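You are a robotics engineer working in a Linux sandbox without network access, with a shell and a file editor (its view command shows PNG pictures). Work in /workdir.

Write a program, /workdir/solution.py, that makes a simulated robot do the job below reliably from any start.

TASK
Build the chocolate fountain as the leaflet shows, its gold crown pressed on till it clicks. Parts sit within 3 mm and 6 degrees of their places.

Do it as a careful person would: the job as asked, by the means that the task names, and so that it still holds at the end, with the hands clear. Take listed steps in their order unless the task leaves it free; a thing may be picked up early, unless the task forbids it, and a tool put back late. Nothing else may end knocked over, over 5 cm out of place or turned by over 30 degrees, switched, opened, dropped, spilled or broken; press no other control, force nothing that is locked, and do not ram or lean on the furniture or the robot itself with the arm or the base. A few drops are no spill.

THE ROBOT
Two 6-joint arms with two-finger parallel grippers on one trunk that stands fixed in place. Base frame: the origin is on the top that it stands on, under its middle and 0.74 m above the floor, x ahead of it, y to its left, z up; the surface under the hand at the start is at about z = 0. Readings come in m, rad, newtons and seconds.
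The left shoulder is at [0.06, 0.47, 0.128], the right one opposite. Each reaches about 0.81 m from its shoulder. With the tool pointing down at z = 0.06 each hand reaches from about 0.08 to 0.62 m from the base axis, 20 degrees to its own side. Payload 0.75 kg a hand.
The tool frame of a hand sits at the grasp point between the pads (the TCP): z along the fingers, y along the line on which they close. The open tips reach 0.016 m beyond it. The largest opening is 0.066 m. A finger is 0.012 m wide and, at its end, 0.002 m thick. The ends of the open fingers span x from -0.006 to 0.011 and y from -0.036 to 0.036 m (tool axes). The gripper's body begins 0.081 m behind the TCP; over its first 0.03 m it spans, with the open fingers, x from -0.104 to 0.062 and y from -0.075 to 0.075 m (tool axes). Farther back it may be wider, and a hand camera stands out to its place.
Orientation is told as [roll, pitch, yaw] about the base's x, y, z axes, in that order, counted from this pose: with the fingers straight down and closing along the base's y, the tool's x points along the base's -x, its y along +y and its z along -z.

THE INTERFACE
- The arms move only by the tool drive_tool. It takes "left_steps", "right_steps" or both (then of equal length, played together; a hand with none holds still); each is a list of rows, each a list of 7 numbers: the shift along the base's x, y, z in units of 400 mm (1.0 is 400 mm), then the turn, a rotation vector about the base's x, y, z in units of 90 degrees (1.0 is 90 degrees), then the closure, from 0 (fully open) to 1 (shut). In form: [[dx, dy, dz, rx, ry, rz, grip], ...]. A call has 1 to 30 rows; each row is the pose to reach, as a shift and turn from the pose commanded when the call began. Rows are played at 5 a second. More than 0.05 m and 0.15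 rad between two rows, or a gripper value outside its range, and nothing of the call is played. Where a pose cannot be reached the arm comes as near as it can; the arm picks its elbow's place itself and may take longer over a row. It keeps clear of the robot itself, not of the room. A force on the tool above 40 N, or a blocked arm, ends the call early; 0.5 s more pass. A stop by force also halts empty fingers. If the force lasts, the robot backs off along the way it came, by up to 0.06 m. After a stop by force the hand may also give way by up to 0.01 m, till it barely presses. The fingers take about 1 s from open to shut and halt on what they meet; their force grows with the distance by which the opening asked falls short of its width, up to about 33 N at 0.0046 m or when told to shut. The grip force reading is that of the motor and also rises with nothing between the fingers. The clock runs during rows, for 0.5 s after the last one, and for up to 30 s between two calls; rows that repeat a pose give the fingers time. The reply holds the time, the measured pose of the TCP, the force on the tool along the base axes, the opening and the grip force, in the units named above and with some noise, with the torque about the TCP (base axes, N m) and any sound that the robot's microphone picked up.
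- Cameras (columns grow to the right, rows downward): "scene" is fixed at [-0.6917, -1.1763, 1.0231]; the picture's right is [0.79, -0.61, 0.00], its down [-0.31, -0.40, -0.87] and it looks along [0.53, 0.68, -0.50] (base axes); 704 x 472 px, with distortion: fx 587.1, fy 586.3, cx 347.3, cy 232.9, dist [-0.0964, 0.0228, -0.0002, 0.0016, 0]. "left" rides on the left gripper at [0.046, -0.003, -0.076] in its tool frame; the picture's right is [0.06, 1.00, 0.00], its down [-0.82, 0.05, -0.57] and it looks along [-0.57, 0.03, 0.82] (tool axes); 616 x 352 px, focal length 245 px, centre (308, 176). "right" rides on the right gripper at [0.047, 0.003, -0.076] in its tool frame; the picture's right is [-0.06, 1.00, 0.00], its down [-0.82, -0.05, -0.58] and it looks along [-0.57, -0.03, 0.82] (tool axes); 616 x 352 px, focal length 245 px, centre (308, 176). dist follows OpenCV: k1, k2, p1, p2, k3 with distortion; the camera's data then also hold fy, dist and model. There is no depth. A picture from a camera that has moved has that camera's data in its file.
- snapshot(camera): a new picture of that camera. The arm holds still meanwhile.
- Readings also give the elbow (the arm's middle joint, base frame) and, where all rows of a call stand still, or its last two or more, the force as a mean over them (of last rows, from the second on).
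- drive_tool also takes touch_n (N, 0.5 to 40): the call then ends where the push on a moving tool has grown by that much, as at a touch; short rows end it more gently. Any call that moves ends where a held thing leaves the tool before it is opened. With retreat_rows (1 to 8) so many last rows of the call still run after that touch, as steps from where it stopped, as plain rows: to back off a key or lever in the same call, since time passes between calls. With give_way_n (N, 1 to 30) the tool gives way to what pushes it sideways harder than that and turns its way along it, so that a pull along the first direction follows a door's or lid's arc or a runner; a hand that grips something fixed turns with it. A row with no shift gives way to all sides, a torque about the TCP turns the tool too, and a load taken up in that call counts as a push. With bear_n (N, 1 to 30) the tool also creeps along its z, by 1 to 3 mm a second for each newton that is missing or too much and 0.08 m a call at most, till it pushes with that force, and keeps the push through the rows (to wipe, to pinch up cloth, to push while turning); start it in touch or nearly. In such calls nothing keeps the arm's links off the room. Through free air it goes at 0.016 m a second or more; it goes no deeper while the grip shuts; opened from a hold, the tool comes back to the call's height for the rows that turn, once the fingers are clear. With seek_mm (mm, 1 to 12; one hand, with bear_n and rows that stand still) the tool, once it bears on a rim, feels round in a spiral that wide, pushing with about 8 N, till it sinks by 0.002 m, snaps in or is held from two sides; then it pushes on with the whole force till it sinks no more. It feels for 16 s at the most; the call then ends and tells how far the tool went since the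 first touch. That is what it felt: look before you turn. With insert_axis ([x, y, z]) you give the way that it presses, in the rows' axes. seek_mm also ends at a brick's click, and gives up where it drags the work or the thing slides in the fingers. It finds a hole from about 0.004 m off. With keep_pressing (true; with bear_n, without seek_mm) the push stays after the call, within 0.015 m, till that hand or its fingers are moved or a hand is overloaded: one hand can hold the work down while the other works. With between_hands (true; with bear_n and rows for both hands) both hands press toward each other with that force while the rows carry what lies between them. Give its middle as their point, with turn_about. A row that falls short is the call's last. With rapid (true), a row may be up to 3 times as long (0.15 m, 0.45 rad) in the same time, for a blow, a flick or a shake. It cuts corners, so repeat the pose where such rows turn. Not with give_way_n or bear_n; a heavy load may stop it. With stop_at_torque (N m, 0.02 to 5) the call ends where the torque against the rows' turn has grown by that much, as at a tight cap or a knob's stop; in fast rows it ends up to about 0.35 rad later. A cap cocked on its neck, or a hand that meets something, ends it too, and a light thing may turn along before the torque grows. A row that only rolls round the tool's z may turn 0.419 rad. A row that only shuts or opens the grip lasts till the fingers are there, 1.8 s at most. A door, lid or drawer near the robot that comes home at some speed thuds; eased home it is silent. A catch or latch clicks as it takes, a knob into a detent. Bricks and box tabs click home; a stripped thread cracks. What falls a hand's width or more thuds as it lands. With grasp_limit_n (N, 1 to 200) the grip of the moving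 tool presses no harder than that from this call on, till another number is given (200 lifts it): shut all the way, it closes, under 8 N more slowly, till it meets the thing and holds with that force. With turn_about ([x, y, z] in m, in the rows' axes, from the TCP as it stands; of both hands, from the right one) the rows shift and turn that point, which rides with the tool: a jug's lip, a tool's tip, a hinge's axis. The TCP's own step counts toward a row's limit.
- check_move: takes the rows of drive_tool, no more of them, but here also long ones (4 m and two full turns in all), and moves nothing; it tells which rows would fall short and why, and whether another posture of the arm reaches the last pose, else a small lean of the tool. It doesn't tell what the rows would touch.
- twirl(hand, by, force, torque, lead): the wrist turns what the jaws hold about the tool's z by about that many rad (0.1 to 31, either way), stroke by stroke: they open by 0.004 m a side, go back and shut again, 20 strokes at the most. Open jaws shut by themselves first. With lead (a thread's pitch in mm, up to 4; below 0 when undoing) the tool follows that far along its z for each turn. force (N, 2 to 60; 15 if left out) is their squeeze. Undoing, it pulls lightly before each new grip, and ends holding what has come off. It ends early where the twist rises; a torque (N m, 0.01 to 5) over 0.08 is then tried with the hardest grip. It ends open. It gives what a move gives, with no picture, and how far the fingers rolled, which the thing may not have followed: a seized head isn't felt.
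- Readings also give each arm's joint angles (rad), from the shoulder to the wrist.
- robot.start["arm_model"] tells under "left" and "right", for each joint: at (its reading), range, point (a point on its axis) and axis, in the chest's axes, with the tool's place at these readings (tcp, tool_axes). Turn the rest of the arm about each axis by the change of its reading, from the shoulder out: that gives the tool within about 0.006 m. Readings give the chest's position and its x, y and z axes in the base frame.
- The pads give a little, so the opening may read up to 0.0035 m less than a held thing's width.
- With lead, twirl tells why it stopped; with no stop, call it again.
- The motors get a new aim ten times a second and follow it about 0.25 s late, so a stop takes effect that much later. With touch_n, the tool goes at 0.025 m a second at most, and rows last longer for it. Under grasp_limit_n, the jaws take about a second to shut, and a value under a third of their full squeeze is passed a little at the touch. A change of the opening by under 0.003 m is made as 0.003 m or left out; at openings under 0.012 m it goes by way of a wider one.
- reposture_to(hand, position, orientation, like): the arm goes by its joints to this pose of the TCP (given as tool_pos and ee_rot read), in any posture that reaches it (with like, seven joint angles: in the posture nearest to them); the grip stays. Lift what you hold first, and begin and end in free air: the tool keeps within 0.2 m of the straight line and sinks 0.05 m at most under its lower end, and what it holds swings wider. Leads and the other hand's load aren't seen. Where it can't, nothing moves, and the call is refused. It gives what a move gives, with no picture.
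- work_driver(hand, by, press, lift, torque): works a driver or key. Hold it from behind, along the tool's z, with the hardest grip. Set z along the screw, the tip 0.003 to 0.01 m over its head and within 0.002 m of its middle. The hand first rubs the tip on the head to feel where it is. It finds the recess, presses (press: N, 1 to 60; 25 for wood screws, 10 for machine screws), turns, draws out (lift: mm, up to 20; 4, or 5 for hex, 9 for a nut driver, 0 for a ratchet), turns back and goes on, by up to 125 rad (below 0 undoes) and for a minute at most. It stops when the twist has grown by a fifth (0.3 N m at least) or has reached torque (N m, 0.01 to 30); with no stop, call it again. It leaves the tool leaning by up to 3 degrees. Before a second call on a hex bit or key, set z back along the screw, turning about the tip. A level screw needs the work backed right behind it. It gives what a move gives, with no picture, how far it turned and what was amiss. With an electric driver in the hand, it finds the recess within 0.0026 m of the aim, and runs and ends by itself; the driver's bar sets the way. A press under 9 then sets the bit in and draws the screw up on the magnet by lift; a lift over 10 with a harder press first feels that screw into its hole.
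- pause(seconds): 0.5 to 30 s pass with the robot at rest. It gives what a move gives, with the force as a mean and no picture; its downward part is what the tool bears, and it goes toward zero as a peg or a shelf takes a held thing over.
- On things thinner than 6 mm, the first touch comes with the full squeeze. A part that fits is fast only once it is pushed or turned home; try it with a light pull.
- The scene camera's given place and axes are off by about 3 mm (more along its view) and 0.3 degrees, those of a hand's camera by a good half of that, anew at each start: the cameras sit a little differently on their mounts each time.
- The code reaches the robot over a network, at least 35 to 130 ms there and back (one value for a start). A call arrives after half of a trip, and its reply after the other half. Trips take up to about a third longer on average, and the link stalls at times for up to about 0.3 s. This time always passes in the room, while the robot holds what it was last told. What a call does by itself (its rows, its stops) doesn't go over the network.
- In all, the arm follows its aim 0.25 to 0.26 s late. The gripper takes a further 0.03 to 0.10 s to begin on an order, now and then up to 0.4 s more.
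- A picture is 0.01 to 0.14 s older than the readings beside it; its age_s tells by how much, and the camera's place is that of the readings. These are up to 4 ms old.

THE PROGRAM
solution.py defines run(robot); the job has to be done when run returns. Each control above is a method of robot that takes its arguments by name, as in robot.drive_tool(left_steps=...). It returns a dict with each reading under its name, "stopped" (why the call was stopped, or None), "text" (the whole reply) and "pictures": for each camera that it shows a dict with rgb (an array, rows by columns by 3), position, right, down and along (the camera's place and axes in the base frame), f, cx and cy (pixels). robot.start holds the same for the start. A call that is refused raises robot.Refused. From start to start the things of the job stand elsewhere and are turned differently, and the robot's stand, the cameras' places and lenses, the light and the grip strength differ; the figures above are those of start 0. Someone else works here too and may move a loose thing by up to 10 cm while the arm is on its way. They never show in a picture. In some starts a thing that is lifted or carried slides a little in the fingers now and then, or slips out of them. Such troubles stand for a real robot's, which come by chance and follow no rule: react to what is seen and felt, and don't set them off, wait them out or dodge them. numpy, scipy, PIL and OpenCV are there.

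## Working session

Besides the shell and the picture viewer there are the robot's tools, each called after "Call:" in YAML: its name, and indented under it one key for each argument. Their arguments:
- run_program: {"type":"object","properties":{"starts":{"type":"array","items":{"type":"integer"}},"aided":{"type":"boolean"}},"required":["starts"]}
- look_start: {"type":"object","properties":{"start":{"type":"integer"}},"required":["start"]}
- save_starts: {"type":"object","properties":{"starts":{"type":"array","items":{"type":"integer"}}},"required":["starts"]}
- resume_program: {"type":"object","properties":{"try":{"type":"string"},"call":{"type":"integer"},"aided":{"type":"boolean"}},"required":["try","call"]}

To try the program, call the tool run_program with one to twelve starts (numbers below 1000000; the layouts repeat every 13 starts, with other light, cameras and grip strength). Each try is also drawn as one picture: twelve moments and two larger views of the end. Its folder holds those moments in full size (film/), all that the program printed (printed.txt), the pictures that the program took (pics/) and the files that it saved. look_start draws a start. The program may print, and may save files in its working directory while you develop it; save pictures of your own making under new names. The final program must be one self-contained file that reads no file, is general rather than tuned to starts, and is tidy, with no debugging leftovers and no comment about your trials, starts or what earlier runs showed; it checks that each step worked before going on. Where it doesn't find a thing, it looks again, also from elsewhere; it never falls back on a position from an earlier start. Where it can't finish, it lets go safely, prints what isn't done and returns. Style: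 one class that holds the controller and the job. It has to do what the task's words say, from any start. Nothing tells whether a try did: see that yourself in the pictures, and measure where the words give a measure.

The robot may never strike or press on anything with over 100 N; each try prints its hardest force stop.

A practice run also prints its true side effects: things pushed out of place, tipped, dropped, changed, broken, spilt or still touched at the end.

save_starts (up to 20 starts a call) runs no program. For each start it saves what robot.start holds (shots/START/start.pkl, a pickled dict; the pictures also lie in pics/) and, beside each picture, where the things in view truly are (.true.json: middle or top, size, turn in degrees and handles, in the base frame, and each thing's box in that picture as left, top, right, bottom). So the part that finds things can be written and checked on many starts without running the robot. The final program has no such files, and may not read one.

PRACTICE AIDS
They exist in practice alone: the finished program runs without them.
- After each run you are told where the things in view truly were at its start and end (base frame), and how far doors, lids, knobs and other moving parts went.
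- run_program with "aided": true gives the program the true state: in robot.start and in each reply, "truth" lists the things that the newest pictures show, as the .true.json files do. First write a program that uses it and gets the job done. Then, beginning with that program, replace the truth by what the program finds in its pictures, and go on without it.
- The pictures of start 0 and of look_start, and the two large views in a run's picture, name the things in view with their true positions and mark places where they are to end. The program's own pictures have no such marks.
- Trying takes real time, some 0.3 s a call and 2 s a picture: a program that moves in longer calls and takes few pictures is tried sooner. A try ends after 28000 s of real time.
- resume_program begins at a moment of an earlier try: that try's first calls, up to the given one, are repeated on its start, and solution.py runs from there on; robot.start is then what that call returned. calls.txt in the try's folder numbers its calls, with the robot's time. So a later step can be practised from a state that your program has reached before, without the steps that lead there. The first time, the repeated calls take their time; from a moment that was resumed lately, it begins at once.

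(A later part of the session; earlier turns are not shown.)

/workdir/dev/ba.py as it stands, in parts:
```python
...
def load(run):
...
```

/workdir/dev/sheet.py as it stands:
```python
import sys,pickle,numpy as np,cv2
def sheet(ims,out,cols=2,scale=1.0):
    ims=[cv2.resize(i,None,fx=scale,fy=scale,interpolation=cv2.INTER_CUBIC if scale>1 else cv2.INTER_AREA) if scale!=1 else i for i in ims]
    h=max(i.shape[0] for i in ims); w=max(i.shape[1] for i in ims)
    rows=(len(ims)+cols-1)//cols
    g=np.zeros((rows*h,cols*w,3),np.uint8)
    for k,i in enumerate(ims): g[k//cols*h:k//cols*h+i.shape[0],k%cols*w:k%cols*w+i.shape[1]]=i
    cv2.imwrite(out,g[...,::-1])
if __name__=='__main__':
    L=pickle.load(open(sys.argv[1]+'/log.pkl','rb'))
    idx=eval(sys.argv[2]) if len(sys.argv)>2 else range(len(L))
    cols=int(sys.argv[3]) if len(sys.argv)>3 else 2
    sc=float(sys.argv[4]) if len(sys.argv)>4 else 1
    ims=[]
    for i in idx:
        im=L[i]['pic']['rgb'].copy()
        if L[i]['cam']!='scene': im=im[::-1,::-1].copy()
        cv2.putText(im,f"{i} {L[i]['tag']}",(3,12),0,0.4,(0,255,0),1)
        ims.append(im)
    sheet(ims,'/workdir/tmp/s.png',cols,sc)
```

Call:
run_program:
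  starts: [130,132,135,137]
  aided: true

```text
start 130: the program ran to its end; ended at 330 s after 272 calls; force stops 0; side effects: none; picture: runs/033_start130/film.png
truly, at the start (base frame, m): fountain basin middle [0.345, 0.249, 0.018], turned -85.0 degrees; auger middle [0.189, 0.402, 0.093], turned -88.0 degrees; fountain column middle [0.132, 0.208, 0.078], turned 180.0 degrees; large fountain tier middle [0.279, -0.175, 0.017], turned -81.0 degrees; medium fountain tier middle [0.271, -0.334, 0.016], turned 89.0 degrees; small fountain tier middle [0.485, -0.171, 0.014], turned -71.0 degrees; auger guide middle [0.483, -0.285, 0.017], turned -136.0 degrees; fountain crown middle [0.2, 0.016, 0.013], turned 160.0 degrees; fountain base middle [0.375, 0.0, 0.058], turned -90.0 degrees; fountain leaflet middle [0.561, 0.327, 0.133], turned -91.0 degrees; auger holder middle [0.189, 0.402, 0.017], turned -88.0 degrees
truly, at the end (base frame, m): fountain basin middle [0.345, 0.249, 0.018], turned -85.0 degrees; auger middle [0.349, 0.367, 0.013], turned 126.0 degrees; fountain column middle [0.067, 0.191, 0.025], turned 88.0 degrees; large fountain tier middle [0.279, -0.175, 0.017], turned -81.0 degrees; medium fountain tier middle [0.271, -0.334, 0.016], turned 89.0 degrees; small fountain tier middle [0.485, -0.171, 0.014], turned -71.0 degrees; auger guide middle [0.518, -0.24, 0.017], turned -138.0 degrees; fountain crown middle [0.2, 0.016, 0.013], turned 160.0 degrees; fountain base middle [0.375, 0.0, 0.058], turned -90.0 degrees; auger holder middle [0.186, 0.401, 0.017], turned -89.0 degrees; rose bush middle [0.265, 0.61, 0.033], turned -90.0 degrees; rose bush middle [0.33, 0.61, 0.033], turned -90.0 degrees; fountain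 leaflet middle [0.561, 0.327, 0.133], turned -91.0 degrees; podium middle [0.405, 0.61, 0.023], turned -90.0 degrees; parts holder middle [0.338, 0.67, 0.009], turned -90.0 degrees; blue racehorse middle [0.26, 0.715, 0.038], turned -90.0 degrees
DROP guide 0 from [ 483. -283.   62.] -> [0.485, -0.277, 0.017] 0 -133.0 [87, 89, 92]
DROP guide 35 from [ 504. -258.   87.] -> [0.518, -0.24, 0.017] 0 -138.0 [120, 122, 125]
DROP column 0 from [129. 213.  51.] -> [0.137, 0.215, 0.078] 0 -169.0 [152, 155, 159]
DROP column 35 from [179. 228.  71.] -> [0.067, 0.191, 0.025] 94 88.0 [187, 190, 194]
DROP auger 0 from [185. 405.  80.] -> [0.349, 0.367, 0.013] 90 126.0 [223, 226, 230]
SURVEY 235 272

start 132: the program ran to its end; ended at 334 s after 277 calls; force stops 0; side effects: cf auger on the floor; picture: runs/033_start132/film.png
truly, at the start (base frame, m): fountain basin middle [0.17, 0.083, 0.018], turned 175.0 degrees; auger middle [0.175, 0.282, 0.093], turned -86.0 degrees; fountain column middle [0.358, 0.35, 0.078], turned -17.0 degrees; large fountain tier middle [0.246, -0.38, 0.017], turned -91.0 degrees; medium fountain tier middle [0.489, -0.549, 0.016], turned -26.0 degrees; small fountain tier middle [0.448, -0.329, 0.014], turned 139.0 degrees; auger guide middle [0.622, -0.156, 0.017], turned -85.0 degrees; fountain crown middle [0.154, -0.142, 0.013], turned -48.0 degrees; fountain leaflet middle [0.56, 0.221, 0.133], turned -90.0 degrees; fountain base middle [0.375, -0.1, 0.058], turned -90.0 degrees; auger holder middle [0.175, 0.282, 0.017], turned -86.0 degrees
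truly, at the end (base frame, m): fountain basin middle [0.17, 0.083, 0.018], turned 175.0 degrees; auger middle [-0.194, 0.336, -0.727], turned 100.0 degrees; fountain column middle [0.381, 0.406, 0.032], turned -18.0 degrees; large fountain tier middle [0.246, -0.38, 0.017], turned -91.0 degrees; medium fountain tier middle [0.489, -0.549, 0.016], turned -26.0 degrees; small fountain tier middle [0.448, -0.329, 0.014], turned 139.0 degrees; auger guide middle [0.605, 0.075, 0.02], turned -19.0 degrees; fountain crown middle [0.154, -0.142, 0.013], turned -48.0 degrees; fountain base middle [0.375, -0.1, 0.058], turned -90.0 degrees; rose bush middle [0.265, 0.51, 0.033], turned -90.0 degrees; rose bush middle [0.33, 0.51, 0.033], turned -90.0 degrees; podium middle [0.405, 0.51, 0.023], turned -90.0 degrees; auger holder middle [0.176, 0.286, 0.017], turned -87.0 degrees; blue racehorse middle [0.26, 0.615, 0.038], turned -90.0 degrees; purple racehorse middle [0.31, 0.615, 0.038], turned -90.0 degrees; parts holder middle [0.339, 0.57, 0.009], turned -90.0 degrees
DROP guide 0 from [ 631. -163.   62.] -> [0.533, -0.037, 0.017] 0 -54.0 [98, 100, 102]
DROP guide 35 from [563. -33.  91.] -> [0.605, 0.075, 0.02] 0 -19.0 [130, 132, 134]
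DROP column 0 from [360. 348.  60.] -> [0.358, 0.351, 0.078] 0 -13.0 [161, 163, 166]
DROP column 35 from [351. 308.  73.] -> [0.381, 0.406, 0.032] 86 -18.0 [192, 194, 197]
DROP auger 0 from [177. 276.  79.] -> [-0.194, 0.336, -0.727] 90 100.0 [229, 232, 236]
SURVEY 240 277

start 135: the program ran to its end; ended at 123 s after 104 calls; force stops 0; side effects: none; picture: runs/033_start135/film.png
truly, at the start (base frame, m): fountain basin middle [0.386, 0.179, 0.018], turned 179.0 degrees; auger middle [0.325, 0.356, 0.093], turned -112.0 degrees; fountain column middle [0.194, 0.11, 0.078], turned -81.0 degrees; large fountain tier middle [0.272, -0.233, 0.017], turned 173.0 degrees; medium fountain tier middle [0.222, -0.468, 0.016], turned -167.0 degrees; small fountain tier middle [0.48, -0.401, 0.014], turned -2.0 degrees; auger guide middle [0.573, -0.124, 0.017], turned 109.0 degrees; fountain crown middle [0.443, -0.206, 0.013], turned 51.0 degrees; fountain base middle [0.375, -0.05, 0.058], turned -90.0 degrees; fountain leaflet middle [0.631, 0.173, 0.133], turned -91.0 degrees; auger holder middle [0.325, 0.356, 0.017], turned -112.0 degrees
truly, at the end (base frame, m): fountain basin middle [0.386, 0.179, 0.018], turned 179.0 degrees; auger middle [0.325, 0.356, 0.093], turned -112.0 degrees; fountain column middle [0.194, 0.11, 0.078], turned -81.0 degrees; large fountain tier middle [0.272, -0.233, 0.017], turned 173.0 degrees; medium fountain tier middle [0.222, -0.468, 0.016], turned -167.0 degrees; small fountain tier middle [0.48, -0.401, 0.014], turned -2.0 degrees; auger guide middle [0.511, -0.106, 0.017], turned 110.0 degrees; fountain crown middle [0.443, -0.206, 0.013], turned 51.0 degrees; fountain base middle [0.375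, -0.05, 0.058], turned -90.0 degrees; fountain leaflet middle [0.631, 0.173, 0.133], turned -91.0 degrees; auger holder middle [0.325, 0.356, 0.017], turned -112.0 degrees; rose bush middle [0.265, 0.56, 0.033], turned -90.0 degrees; rose bush middle [0.33, 0.56, 0.033], turned -90.0 degrees; podium middle [0.405, 0.56, 0.023], turned -90.0 degrees; purple racehorse middle [0.31, 0.665, 0.038], turned -90.0 degrees; parts holder middle [0.338, 0.62, 0.009], turned -90.0 degrees
DROP guide 0 from [ 577. -126.   61.] -> [0.571, -0.096, 0.017] 0 112.0 [89, 91, 93]
Traceback (most recent call last):
  File "solution.py", line 1729, in run
    b.pick(name); hand=b.things[name].parent
    ~~~~~~^^^^^^
  File "solution.py", line 1708, in pick
    super().pick(name); s.mark('picked '+name)
    ~~~~~~~~~~~~^^^^^^
  File "solution.py", line 1333, in pick
    self.sight(hand, name)
    ~~~~~~~~~~^^^^^^^^^^^^
  File "solution.py", line 1321, in sight
    raise RuntimeError(f"the {name} is not where it was")
RuntimeError: the guide is not where it was

start 137: the program ran to its end; ended at 279 s after 239 calls; force stops 0; side effects: none; picture: runs/033_start137/film.png
truly, at the start (base frame, m): fountain basin middle [0.312, 0.203, 0.018], turned -6.0 degrees; auger middle [0.236, 0.399, 0.093], turned -60.0 degrees; fountain column middle [0.389, 0.398, 0.078], turned 93.0 degrees; large fountain tier middle [0.288, -0.178, 0.017], turned 93.0 degrees; medium fountain tier middle [0.105, -0.274, 0.016], turned -49.0 degrees; small fountain tier middle [0.553, -0.232, 0.014], turned -13.0 degrees; auger guide middle [0.572, -0.362, 0.017], turned 146.0 degrees; fountain crown middle [0.438, -0.204, 0.013], turned -161.0 degrees; fountain base middle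 [0.375, 0.0, 0.058], turned -90.0 degrees; fountain leaflet middle [0.606, 0.107, 0.133], turned -90.0 degrees; auger holder middle [0.236, 0.399, 0.017], turned -60.0 degrees
truly, at the end (base frame, m): fountain basin middle [0.312, 0.203, 0.018], turned -6.0 degrees; auger middle [0.229, 0.528, 0.013], turned -56.0 degrees; fountain column middle [0.306, 0.385, 0.025], turned 143.0 degrees; large fountain tier middle [0.288, -0.178, 0.017], turned 93.0 degrees; medium fountain tier middle [0.105, -0.274, 0.016], turned -49.0 degrees; small fountain tier middle [0.553, -0.232, 0.014], turned -13.0 degrees; auger guide middle [0.579, -0.433, 0.015], turned -160.0 degrees; fountain crown middle [0.438, -0.204, 0.013], turned -161.0 degrees; fountain base middle [0.375, 0.0, 0.058], turned -90.0 degrees; auger holder middle [0.233, 0.397, 0.017], turned -59.0 degrees; parts holder middle [0.339, 0.67, 0.009], turned -90.0 degrees; fountain leaflet middle [0.606, 0.107, 0.133], turned -90.0 degrees
DROP guide 0 from [ 573. -361.   61.] -> [0.579, -0.433, 0.015] 110 -160.0 [91, 93, 96]
DROP column 0 from [389. 400.  61.] -> [0.389, 0.398, 0.078] 0 95.0 [123, 125, 128]
DROP column 35 from [404. 443.  80.] -> [0.292, 0.395, 0.027] 90 -29.0 [156, 158, 161]
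DROP auger 0 from [239. 403.  80.] -> [0.229, 0.528, 0.013] 90 -56.0 [190, 192, 195]
SURVEY 200 239
```

```bash
cd /workdir && python3 - <<'EOF'
import sys; sys.path.insert(0,'dev')
from sheet import sheet
import numpy as np
L=[('130',223),('130',226),('130',190),('137',91),('137',93),('137',192)]
sheet([np.ascontiguousarray(np.load(f'runs/033_start{s}/v/{n}.npy')[::-1,::-1]) for s,n in L],'tmp/s.png',3,1)
EOF
```

```text
(no output)
```

View /workdir/tmp/s.png

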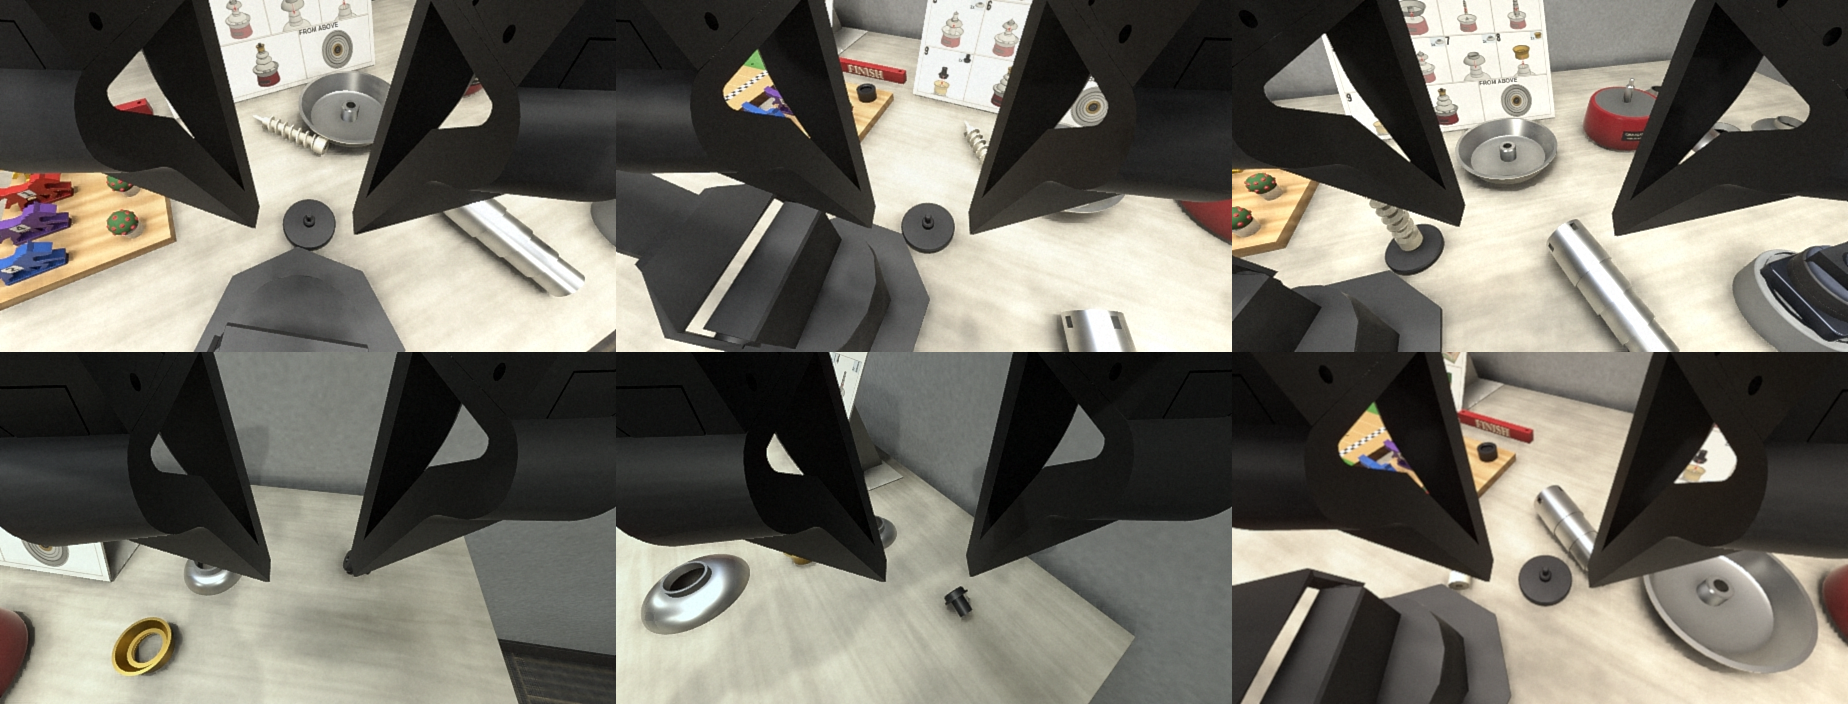

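```bash
cd /workdir && wc -l dev/src/*.py && cat dev/src/a_geom.py dev/src/b_shapes.py
```

```text
  217 dev/src/a_geom.py
  155 dev/src/b_shapes.py
  193 dev/src/c_vision.py
   43 dev/src/d_plan.py
  262 dev/src/e_state.py
  205 dev/src/f_move.py
  185 dev/src/g_find.py
  135 dev/src/h_pick.py
  155 dev/src/i_place.py
   79 dev/src/j_job.py
 1629 total
"""Builds the chocolate fountain: basin, auger, column, three tiers, crown and guide go onto the base.

One Kalman filter holds the arms' unknown errors and the poses of all things. It is fed by fitting
the things' outlines to the hand cameras' pictures. One hand carries a part while the other watches.
Lengths are in metres, except in the tables of shapes and grips, which are in millimetres.
"""
import itertools
from contextlib import contextmanager
from types import SimpleNamespace as Record

import cv2
import numpy as np
from scipy.spatial import ConvexHull, cKDTree
from scipy.spatial.transform import Rotation

MM = 1e-3
DEG = np.pi / 180
UP = np.array([0.0, 0.0, 1.0])
FINGERS_DOWN = np.diag([-1.0, 1.0, -1.0])


# ---------------------------------------------------------------- poses (4 x 4, also in batches)

def about(axis, angle):
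    """Rotation about the y (1) or z (2) axis."""
    angle = np.asarray(angle, float)
    i, j = (axis + 1) % 3, (axis + 2) % 3
    R = np.zeros(angle.shape + (3, 3))
    R[..., axis, axis] = 1
    R[..., i, i] = R[..., j, j] = np.cos(angle)
    R[..., j, i] = np.sin(angle)
    R[..., i, j] = -R[..., j, i]
    return R


def rotation(vector):
    return cv2.Rodrigues(np.array(vector, float))[0]


def rotation_vector(R):
    return Rotation.from_matrix(R).as_rotvec()


def attitude(yaw, tilt):
    """Tool axes with level jaws and the fingers leaning from the vertical by tilt, toward yaw."""
    return about(2, yaw) @ about(1, -np.asarray(tilt)) @ FINGERS_DOWN


def pose(place, R=np.eye(3)):
    place = np.asarray(place, float)
    T = np.zeros(np.broadcast_shapes(place.shape[:-1], R.shape[:-2]) + (4, 4))
    T[..., :3, :3], T[..., :3, 3], T[..., 3, 3] = R, place, 1
    return T


def inverse(T):
    return pose(-T[:3, 3] @ T[:3, :3], T[:3, :3].T)


def carry(T, points):
    return points @ np.swapaxes(T[..., :3, :3], -1, -2) + T[..., None, :3, 3]


def shifted(T, step):
    return pose(T[..., :3, 3] + step, T[..., :3, :3])


def backed(T, distance):
    """Tool poses drawn back along the fingers."""
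    return shifted(T, -distance * T[..., :3, 2])


def motion(twist, centre):
    """The pose change that shifts by twist[:3] and turns by twist[3:] about centre."""
    R = rotation(twist[3:])
    return pose(centre + twist[:3] - R @ centre, R)


def twist_between(start, end, centre):
    change = end @ inverse(start)
    return np.r_[carry(change, centre[None])[0] - centre, rotation_vector(change[:3, :3])]


def twist_basis(centre, axes=np.eye(3)):
    """Columns: the twists about the origin of unit shifts along, and turns about, axes at centre."""
    return np.block([[axes, np.cross(centre, axes.T).T], [np.zeros((3, 3)), axes]])


def tilt_of(T):
    return np.arccos(np.clip(T[2, 2], -1, 1))


def yaw_of(vector):
    return np.arctan2(vector[..., 1], vector[..., 0])


def wrap(angle, period=2 * np.pi):
    return (angle + period / 2) % period - period / 2


def unit(vectors):
    return vectors / (np.linalg.norm(vectors, axis=-1, keepdims=True) + 1e-12)


# ---------------------------------------------------------------- the arms

HANDS = ("left", "right")
OTHER = {"left": "right", "right": "left"}
SIDE = {"left": 1, "right": -1}
SHOULDER = {hand: np.array([0.06, 0.47 * SIDE[hand], 0.128]) for hand in HANDS}
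UPPER_ARM, FOREARM, WRIST_TO_TOOL = np.array([0.0595, 0.0, 0.3]), 0.3, 0.1998
JOINT_LOW = np.array([-3.054, -1.815, 0.035, -3.054, -1.833, -3.054])
JOINT_HIGH = np.array([3.054, 1.222, 3.107, 3.054, 2.199, 3.054])
LINK_WEIGHTS = (7.8, 7.8, 8.8)
OPENING = 0.066


def chain(hand, q):
    """The tool's pose, and each joint's origin and axis, at the joint angles q."""
    sense = -SIDE[hand]
    turret = about(2, sense * q[..., 0])
    upper = turret @ about(1, q[..., 1])
    fore = upper @ about(1, q[..., 2])
    fork = fore @ about(2, sense * q[..., 3])
    tool = fork @ about(1, q[..., 4]) @ about(2, sense * q[..., 5])
    elbow = SHOULDER[hand] + upper @ UPPER_ARM
    wrist = elbow + FOREARM * fore[..., 2]
    shoulder = np.broadcast_to(SHOULDER[hand], elbow.shape)
    origins = np.stack([shoulder, shoulder, elbow, wrist, wrist, wrist], -2)
    axes = np.stack([sense * turret[..., 2], turret[..., 1], turret[..., 1],
                     sense * fore[..., 2], fork[..., 1], sense * tool[..., 2]], -2)
    return pose(wrist + WRIST_TO_TOOL * tool[..., 2], tool), origins, axes


def joint_angles(hand, T):
    """Joint angles for tool poses, the wrist always bent to the same side; NaN out of reach."""
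    sense, R = -SIDE[hand], T[..., :3, :3]
    wrist = T[..., :3, 3] - WRIST_TO_TOOL * R[..., 2] - SHOULDER[hand]
    upper, crank = np.linalg.norm(UPPER_ARM), np.arctan2(UPPER_ARM[0], UPPER_ARM[2])
    cosine = ((wrist ** 2).sum(-1) - upper ** 2 - FOREARM ** 2) / (2 * upper * FOREARM)
    fold = np.arccos(np.where(np.abs(cosine) < 1, cosine, np.nan))
    heading = np.arctan2(wrist[..., 1], wrist[..., 0])
    lean = (np.arctan2(np.hypot(wrist[..., 0], wrist[..., 1]), wrist[..., 2])
            - np.arctan2(FOREARM * np.sin(fold), upper + FOREARM * cosine) - crank)
    M = np.swapaxes(about(2, heading) @ about(1, lean + fold + crank), -1, -2) @ R
    return np.stack([sense * heading, lean, fold + crank,
                     sense * np.arctan2(M[..., 1, 2], M[..., 0, 2]), np.arccos(np.clip(M[..., 2, 2], -1, 1)),
                     sense * np.arctan2(M[..., 2, 1], -M[..., 2, 0])], -1)


def gravity_torques(hand, q):
    """Torque on joints 1 to 4 from the arm's own weight, and from one newton in the jaws."""
    tool, origins, axes = chain(hand, q)

    def lever(point):
        return (np.cross(point - origins, -UP) * axes).sum(1)[1:5]

    centres = (origins[1:3].mean(0), origins[2:4].mean(0), tool[:3, 3] - 0.11 * tool[:3, 2])
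    borne = ([1, 0, 0, 0], [1, 1, 0, 0], [1, 1, 1, 1])
    own = sum(weight * lever(centre) * by for weight, centre, by in zip(LINK_WEIGHTS, centres, borne))
    return own, lever(tool[:3, 3])


def half_spaces(corners):
    return np.unique(ConvexHull(corners).equations.round(6), axis=0)


def hand_hulls(gap):
    """Convex pieces of a hand, as corners in the tool's frame."""
    tip = [(x, y, 14) for x in (-3, 10) for y in (0, 2)] + [
        (-11, 0, -50), (-26, 27, -50), (23, 0, -50), (23, 27, -50)]
    knee = [(x, y, z) for x, z in ((-11, -50), (30, -51), (15, -66), (17, -81), (-17, -81)) for y in (0, 26)]
    fingers = [(np.array(piece) * MM + [0, gap / 2, 0]) * [1, side, 1]
               for piece in (tip, knee) for side in (1, -1)]
    boxes = (((-30, 30), (-75, 75), (-115, -81)), ((-104, 64), (-28, 28), (-140, -81)),
             ((-40, 40), (-40, 40), (-230, -115)))
    return fingers + [np.array(list(itertools.product(*box))) * MM for box in boxes]


def finger_balls(gap):
    """Rows of x, y, z and radius in the tool's frame."""
    balls = []
    for t in np.linspace(0, 1, 7):
        radius = 2 + 12 * t
        for x, side in itertools.product((-2 - 10 * t, 9 + 7 * t), (1, -1)):
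            balls.append((x, side * (gap / 2 / MM + radius), 13 - 75 * t, radius))
    return np.array(balls) * MM


PALM_BALLS = MM * np.array(
    [(x, y, -96, 15) for x in (-15, 0, 15) for y in np.linspace(-60, 60, 7)]
    + [(x, y, -98, 17) for x in np.linspace(-87, 45, 8) for y in (-14, 14)]
    + [(46, 0, -78, 16), (-78, 0, -125, 28), (-40, 0, -125, 30), (35, 0, -120, 27)]
    + [(0, 0, z, 42) for z in (-130, -165, -200)])


def arm_balls(hand, q, gap):
    """The fingers, the palm, the forearm and the upper arm, each as balls in the arm's frame."""
    tool, origins, _ = chain(hand, q)
    share = np.linspace(0, 1, 7)[:, None]

    def with_radius(centres, radius):
        return np.concatenate([centres, np.broadcast_to(radius, centres.shape[:-1])[..., None]], -1)

    def link(a, b):
        return with_radius(origins[..., a:a + 1, :] * (1 - share) + origins[..., b:b + 1, :] * share, 0.04)

    fingers, palm = (with_radius(carry(tool, b[:, :3]), b[:, 3]) for b in (finger_balls(gap), PALM_BALLS))
    return fingers, palm, link(2, 3), link(1, 2)


def ball_gap(a, b):
    """The least distance between each set of balls in a and the balls b."""
    gaps = [cKDTree(b[b[:, 3] == radius, :3]).query(a[..., :3])[0] - radius for radius in np.unique(b[:, 3])]
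    return (np.min(gaps, axis=0) - a[..., 3]).min(-1)


# ---------------------------------------------------------------- the things

SHARP, ROUND, UNSEEN = 1, 0, -1
FIELD_REACH = 120


def turned(profile, tint=None, probes=(), helix=None, solid=None, clarity=1.0):
    """A turned thing. profile: radius, height and kind of edge, counter-clockwise round its section.

    probes are rings that show the colour tint; solid is the section that hides and blocks, if other;
    clarity tells how well its edges show.
    """
    rows = np.array(profile + profile[:1], float)
    section = rows[:, :2] if solid is None else np.array(solid + solid[:1], float)
    r, z = rows[:, 0] * MM, rows[:, 1] * MM
    normals = unit(np.c_[np.diff(z), -np.diff(r)])
    radius, height = section.max(0)
    field = np.ones((int(height) + 2 * FIELD_REACH, int(radius) + FIELD_REACH), np.uint8)
    cv2.fillPoly(field, [np.round(section + [0, FIELD_REACH]).astype(np.int32)], 0)
    return Record(r=r, z=z, kind=rows[:, 2], normals=normals, section=section * MM, radius=radius * MM,
                  height=height * MM, tint=tint, probes=np.array(probes) * MM, helix=helix, clarity=clarity,
                  field=cv2.distanceTransform(field, cv2.DIST_L2, cv2.DIST_MASK_PRECISE) * MM)


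def tier(radius, height, bore):
    collar, shoulder = bore + 3, height - 11
    dome = [(radius + (collar - radius) * t,
             0.6 + (shoulder - 0.6) * t * (1 + (1 - t) * (1.35 + 0.95 * (1 - 2 * t))), ROUND)
            for t in (0, 0.08, 0.18, 0.3, 0.45, 0.6, 0.8)]
    return turned([(radius - 2, 0, UNSEEN), (radius, 0, SHARP)] + dome + [
        (collar, shoulder, SHARP), (collar, height, SHARP), (bore, height, SHARP), (bore, height - 13.4, SHARP),
        (collar, height - 13.5, UNSEEN), (0.75 * radius, 0.55 * shoulder, UNSEEN)])


SHAPES = {
    "base": turned([(0, 0.5, UNSEEN), (77.8, 0.5, SHARP), (77.9, 12, ROUND), (76.4, 35, ROUND), (72.4, 63.4, ROUND),
                    (69.2, 69.4, ROUND), (62.3, 70, SHARP), (7.9, 70, SHARP), (7.9, 100.4, ROUND),
                    (6.5, 102, UNSEEN), (4.5, 102, UNSEEN), (4.5, 115, UNSEEN), (0, 115, UNSEEN)],
                   "red", [(68, 69)]),
    "basin": turned([(8.2, 0, UNSEEN), (68.7, 0, SHARP), (89, 31.8, ROUND), (90.9, 32.8, SHARP), (90.9, 35, SHARP),
                     (85.3, 35, SHARP), (69, 6.2, SHARP), (65, 4, UNSEEN), (15.5, 4, SHARP),
                     (15.5, 28.3, ROUND), (13.8, 30, SHARP), (8.2, 30, SHARP)]),
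    "holder": turned([(0, 0, UNSEEN), (35.8, 0, SHARP), (35.8, 7.6, SHARP), (8, 7.7, UNSEEN), (8, 20, UNSEEN),
                      (0, 20, UNSEEN)], "dark", [(27, 7.6)]),
    "auger": turned([(0, 0, UNSEEN), (13.6, 0, SHARP), (13.6, 17.5, SHARP), (6.9, 17.6, UNSEEN), (6.9, 120, SHARP),
                     (3, 120, ROUND), (3, 142, ROUND), (1.5, 145, ROUND), (0, 145, UNSEEN)],
                    helix=(13.5 * MM, 14 * MM, 6.75, (115 * MM, 117 * MM)), clarity=0.7,
                    solid=[(0, 0), (13.5, 0), (13.5, 117), (7, 117), (7, 120), (3, 120), (3, 145), (0, 145)]),
    "column": turned([(15.8, 0, UNSEEN), (26.45, 0, SHARP), (26.45, 58, SHARP), (23.95, 58, SHARP),
                      (23.95, 93, SHARP), (21.45, 93, SHARP), (21.45, 125, SHARP), (18.95, 125, SHARP),
                      (18.95, 155, SHARP), (15.8, 155, SHARP)]),
    "large tier": tier(67.4, 34, 24.4),
    "medium tier": tier(54.6, 31, 21.9),
    "small tier": tier(42.7, 28, 19.4),
    "crown": turned([(19.5, 0, UNSEEN), (23, 0, SHARP), (23, 16, ROUND), (29, 26, SHARP), (26, 26, SHARP),
                     (20, 16, ROUND), (20, 15, SHARP), (16, 15, SHARP), (16, 10, SHARP), (19.5, 10, UNSEEN)],
                    "gold", [(24, 23)]),
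    "guide": turned([(3.4, 0, UNSEEN), (13.8, 0, SHARP), (13.8, 7.8, UNSEEN), (18.5, 7.8, SHARP),
                     (18.5, 10.8, SHARP), (10, 10.8, ROUND), (10, 34, SHARP), (3.4, 34, SHARP)],
                    "dark", [(14, 10.8), (6, 34)], clarity=0.8),
}
LABEL_RADIUS, LABEL_HEIGHTS, LABEL_SPAN = 76.4 * MM, (31 * MM, 36 * MM, 41 * MM), 60
LEAFLET_FACE = np.array([(-96, -210, 0), (-96, 210, 0), (39, 210, 265), (39, -210, 265)]) * MM
LEAFLET_HULL = half_spaces(np.vstack([LEAFLET_FACE, LEAFLET_FACE[:2] * [-1, 1, 1]]))
MAST_FOOT = turned([(0, 0, UNSEEN), (55, 0, UNSEEN), (55, 600, UNSEEN), (0, 600, UNSEEN)])
ARM_FOOT = turned([(0, 0, UNSEEN), (105, 0, UNSEEN), (105, 25, UNSEEN), (70, 25, UNSEEN), (70, 150, UNSEEN),
                   (0, 150, UNSEEN)])
FIXTURES = [(MAST_FOOT, pose([0, 0, 0]))] + [(ARM_FOOT, pose(SHOULDER[hand] * [1, 1, 0])) for hand in HANDS]


def distance_to(shape, T, points):
    """Distance of points from a turned thing at T, cut off at about FIELD_REACH."""
    local = (points - T[:3, 3]) @ T[:3, :3] / MM
    rows, columns = shape.field.shape
    row = np.clip(local[..., 2] + FIELD_REACH + 0.5, 0, rows - 1).astype(int)
    column = np.minimum(np.hypot(local[..., 0], local[..., 1]) + 0.5, columns - 1).astype(int)
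    return shape.field[row, column]


def ring(radius, height, angles):
    return np.c_[radius * np.cos(angles), radius * np.sin(angles), np.broadcast_to(height, angles.shape)]


def surface_balls(shape):
    """Small balls that cover a turned thing."""
    corners, angles = shape.section, np.arange(12) * np.pi / 6
    stops = [a + (b - a) * t for a, b in zip(corners, corners[1:])
             for t in np.arange(0, 1, 0.03 / np.linalg.norm(b - a))]
    points = np.vstack([ring(r, z, angles) for r, z in stops])
    return np.c_[points, np.full(len(points), 0.04 * shape.radius)]


def hidden_by_turned(section, points, eye, skin=0.25 * MM, start=1.2 * MM):
    """Which points a turned solid hides from the eye; both are given in its frame."""
    ray = eye - points
    length = np.linalg.norm(ray, axis=1, keepdims=True)
    (x, y, z), (dx, dy, dz) = points.T[..., None], (ray / length).T[..., None]
    step = np.diff(section, axis=0)
    inward = skin * unit(np.c_[-step[:, 1], step[:, 0]])
    (r0, z0), (r1, z1) = (section[:-1] + inward).T, (section[1:] + inward).T
    flat = np.abs(z1 - z0) < 1e-6
    with np.errstate(all="ignore"):
        t = (z0 - z) / dz
        r = np.hypot(x + t * dx, y + t * dy)
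        hit = flat & (t > start) & (t < length) & (np.abs(r - (r0 + r1) / 2) < np.abs(r1 - r0) / 2 - skin)
        slope = (r1 - r0) / (z1 - z0)
        here = r0 + slope * (z - z0)
        a, b = dx * dx + dy * dy - (slope * dz) ** 2, x * dx + y * dy - here * slope * dz
        root = np.sqrt(b * b - a * (x * x + y * y - here * here))
        for t in ((root - b) / a, (-root - b) / a):
            hit |= ~flat & (t > start) & (t < length) & ((z + t * dz - z0) * (z + t * dz - z1) < 0)
    return hit.any(1)


def hidden_by_hull(planes, points):
    """Which points a convex solid hides from an eye at the origin."""
    along = points @ planes[:, :3].T
    with np.errstate(all="ignore"):
        t = -planes[:, 3] / along
    return np.where(along < 0, t, 0).max(1).clip(0) < np.where(along > 0, t, 1).min(1).clip(None, 1)


def outline(shape, eye, spacing):
    """Points and tangents of the edges that a turned thing shows to the eye, all in its frame."""
    r, z, (nr, nz) = shape.r, shape.z, shape.normals.T
    away, bearing = np.hypot(eye[0], eye[1]), np.arctan2(eye[1], eye[0])
    points, tangents = [], []
    for i in range(len(nr)):
        if r[i] > 0 and shape.kind[i] != UNSEEN:
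            angles = np.linspace(0, 2 * np.pi, max(12, int(2 * np.pi * r[i] / spacing)), endpoint=False)
            before, after = (nr[j] * (away * np.cos(angles - bearing) - r[i]) + nz[j] * (eye[2] - z[i]) > 0
                             for j in (i - 1, i))
            angles = angles[before | after if shape.kind[i] == SHARP else before ^ after]
            points.append(ring(r[i], z[i], angles))
            tangents.append(ring(1, 0, angles + np.pi / 2))
        if nr[i] > 0.05 and max(shape.kind[i:i + 2]) != UNSEEN:
            cosine = (nr[i] * r[i] - nz[i] * (eye[2] - z[i])) / (nr[i] * away + 1e-12)
            if abs(cosine) < 1:
                count = max(1, int(np.hypot(r[i + 1] - r[i], z[i + 1] - z[i]) / spacing))
                t = np.tile((np.arange(count) + 0.5) / count, 2)
                angles = bearing + np.repeat([1, -1], count) * np.arccos(cosine)
                points.append(ring(r[i] + (r[i + 1] - r[i]) * t, z[i] + (z[i + 1] - z[i]) * t, angles))
                tangents.append(ring(-nz[i], nr[i], angles))
    if shape.helix:
        radius, pitch, turns, tops = shape.helix
        angles = -np.arange(0, 2 * np.pi * turns, spacing / radius)
        angles = angles[away * np.cos(angles - bearing) > radius]
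        for top in tops:
            points.append(ring(radius, top + pitch * angles / (2 * np.pi), angles))
            tangents.append(unit(ring(radius, pitch / (2 * np.pi), angles + np.pi / 2)))
    points, tangents = np.vstack(points), np.vstack(tangents)
    seen = ~hidden_by_turned(np.c_[r, z], points, eye)
    return points[seen], tangents[seen]
```

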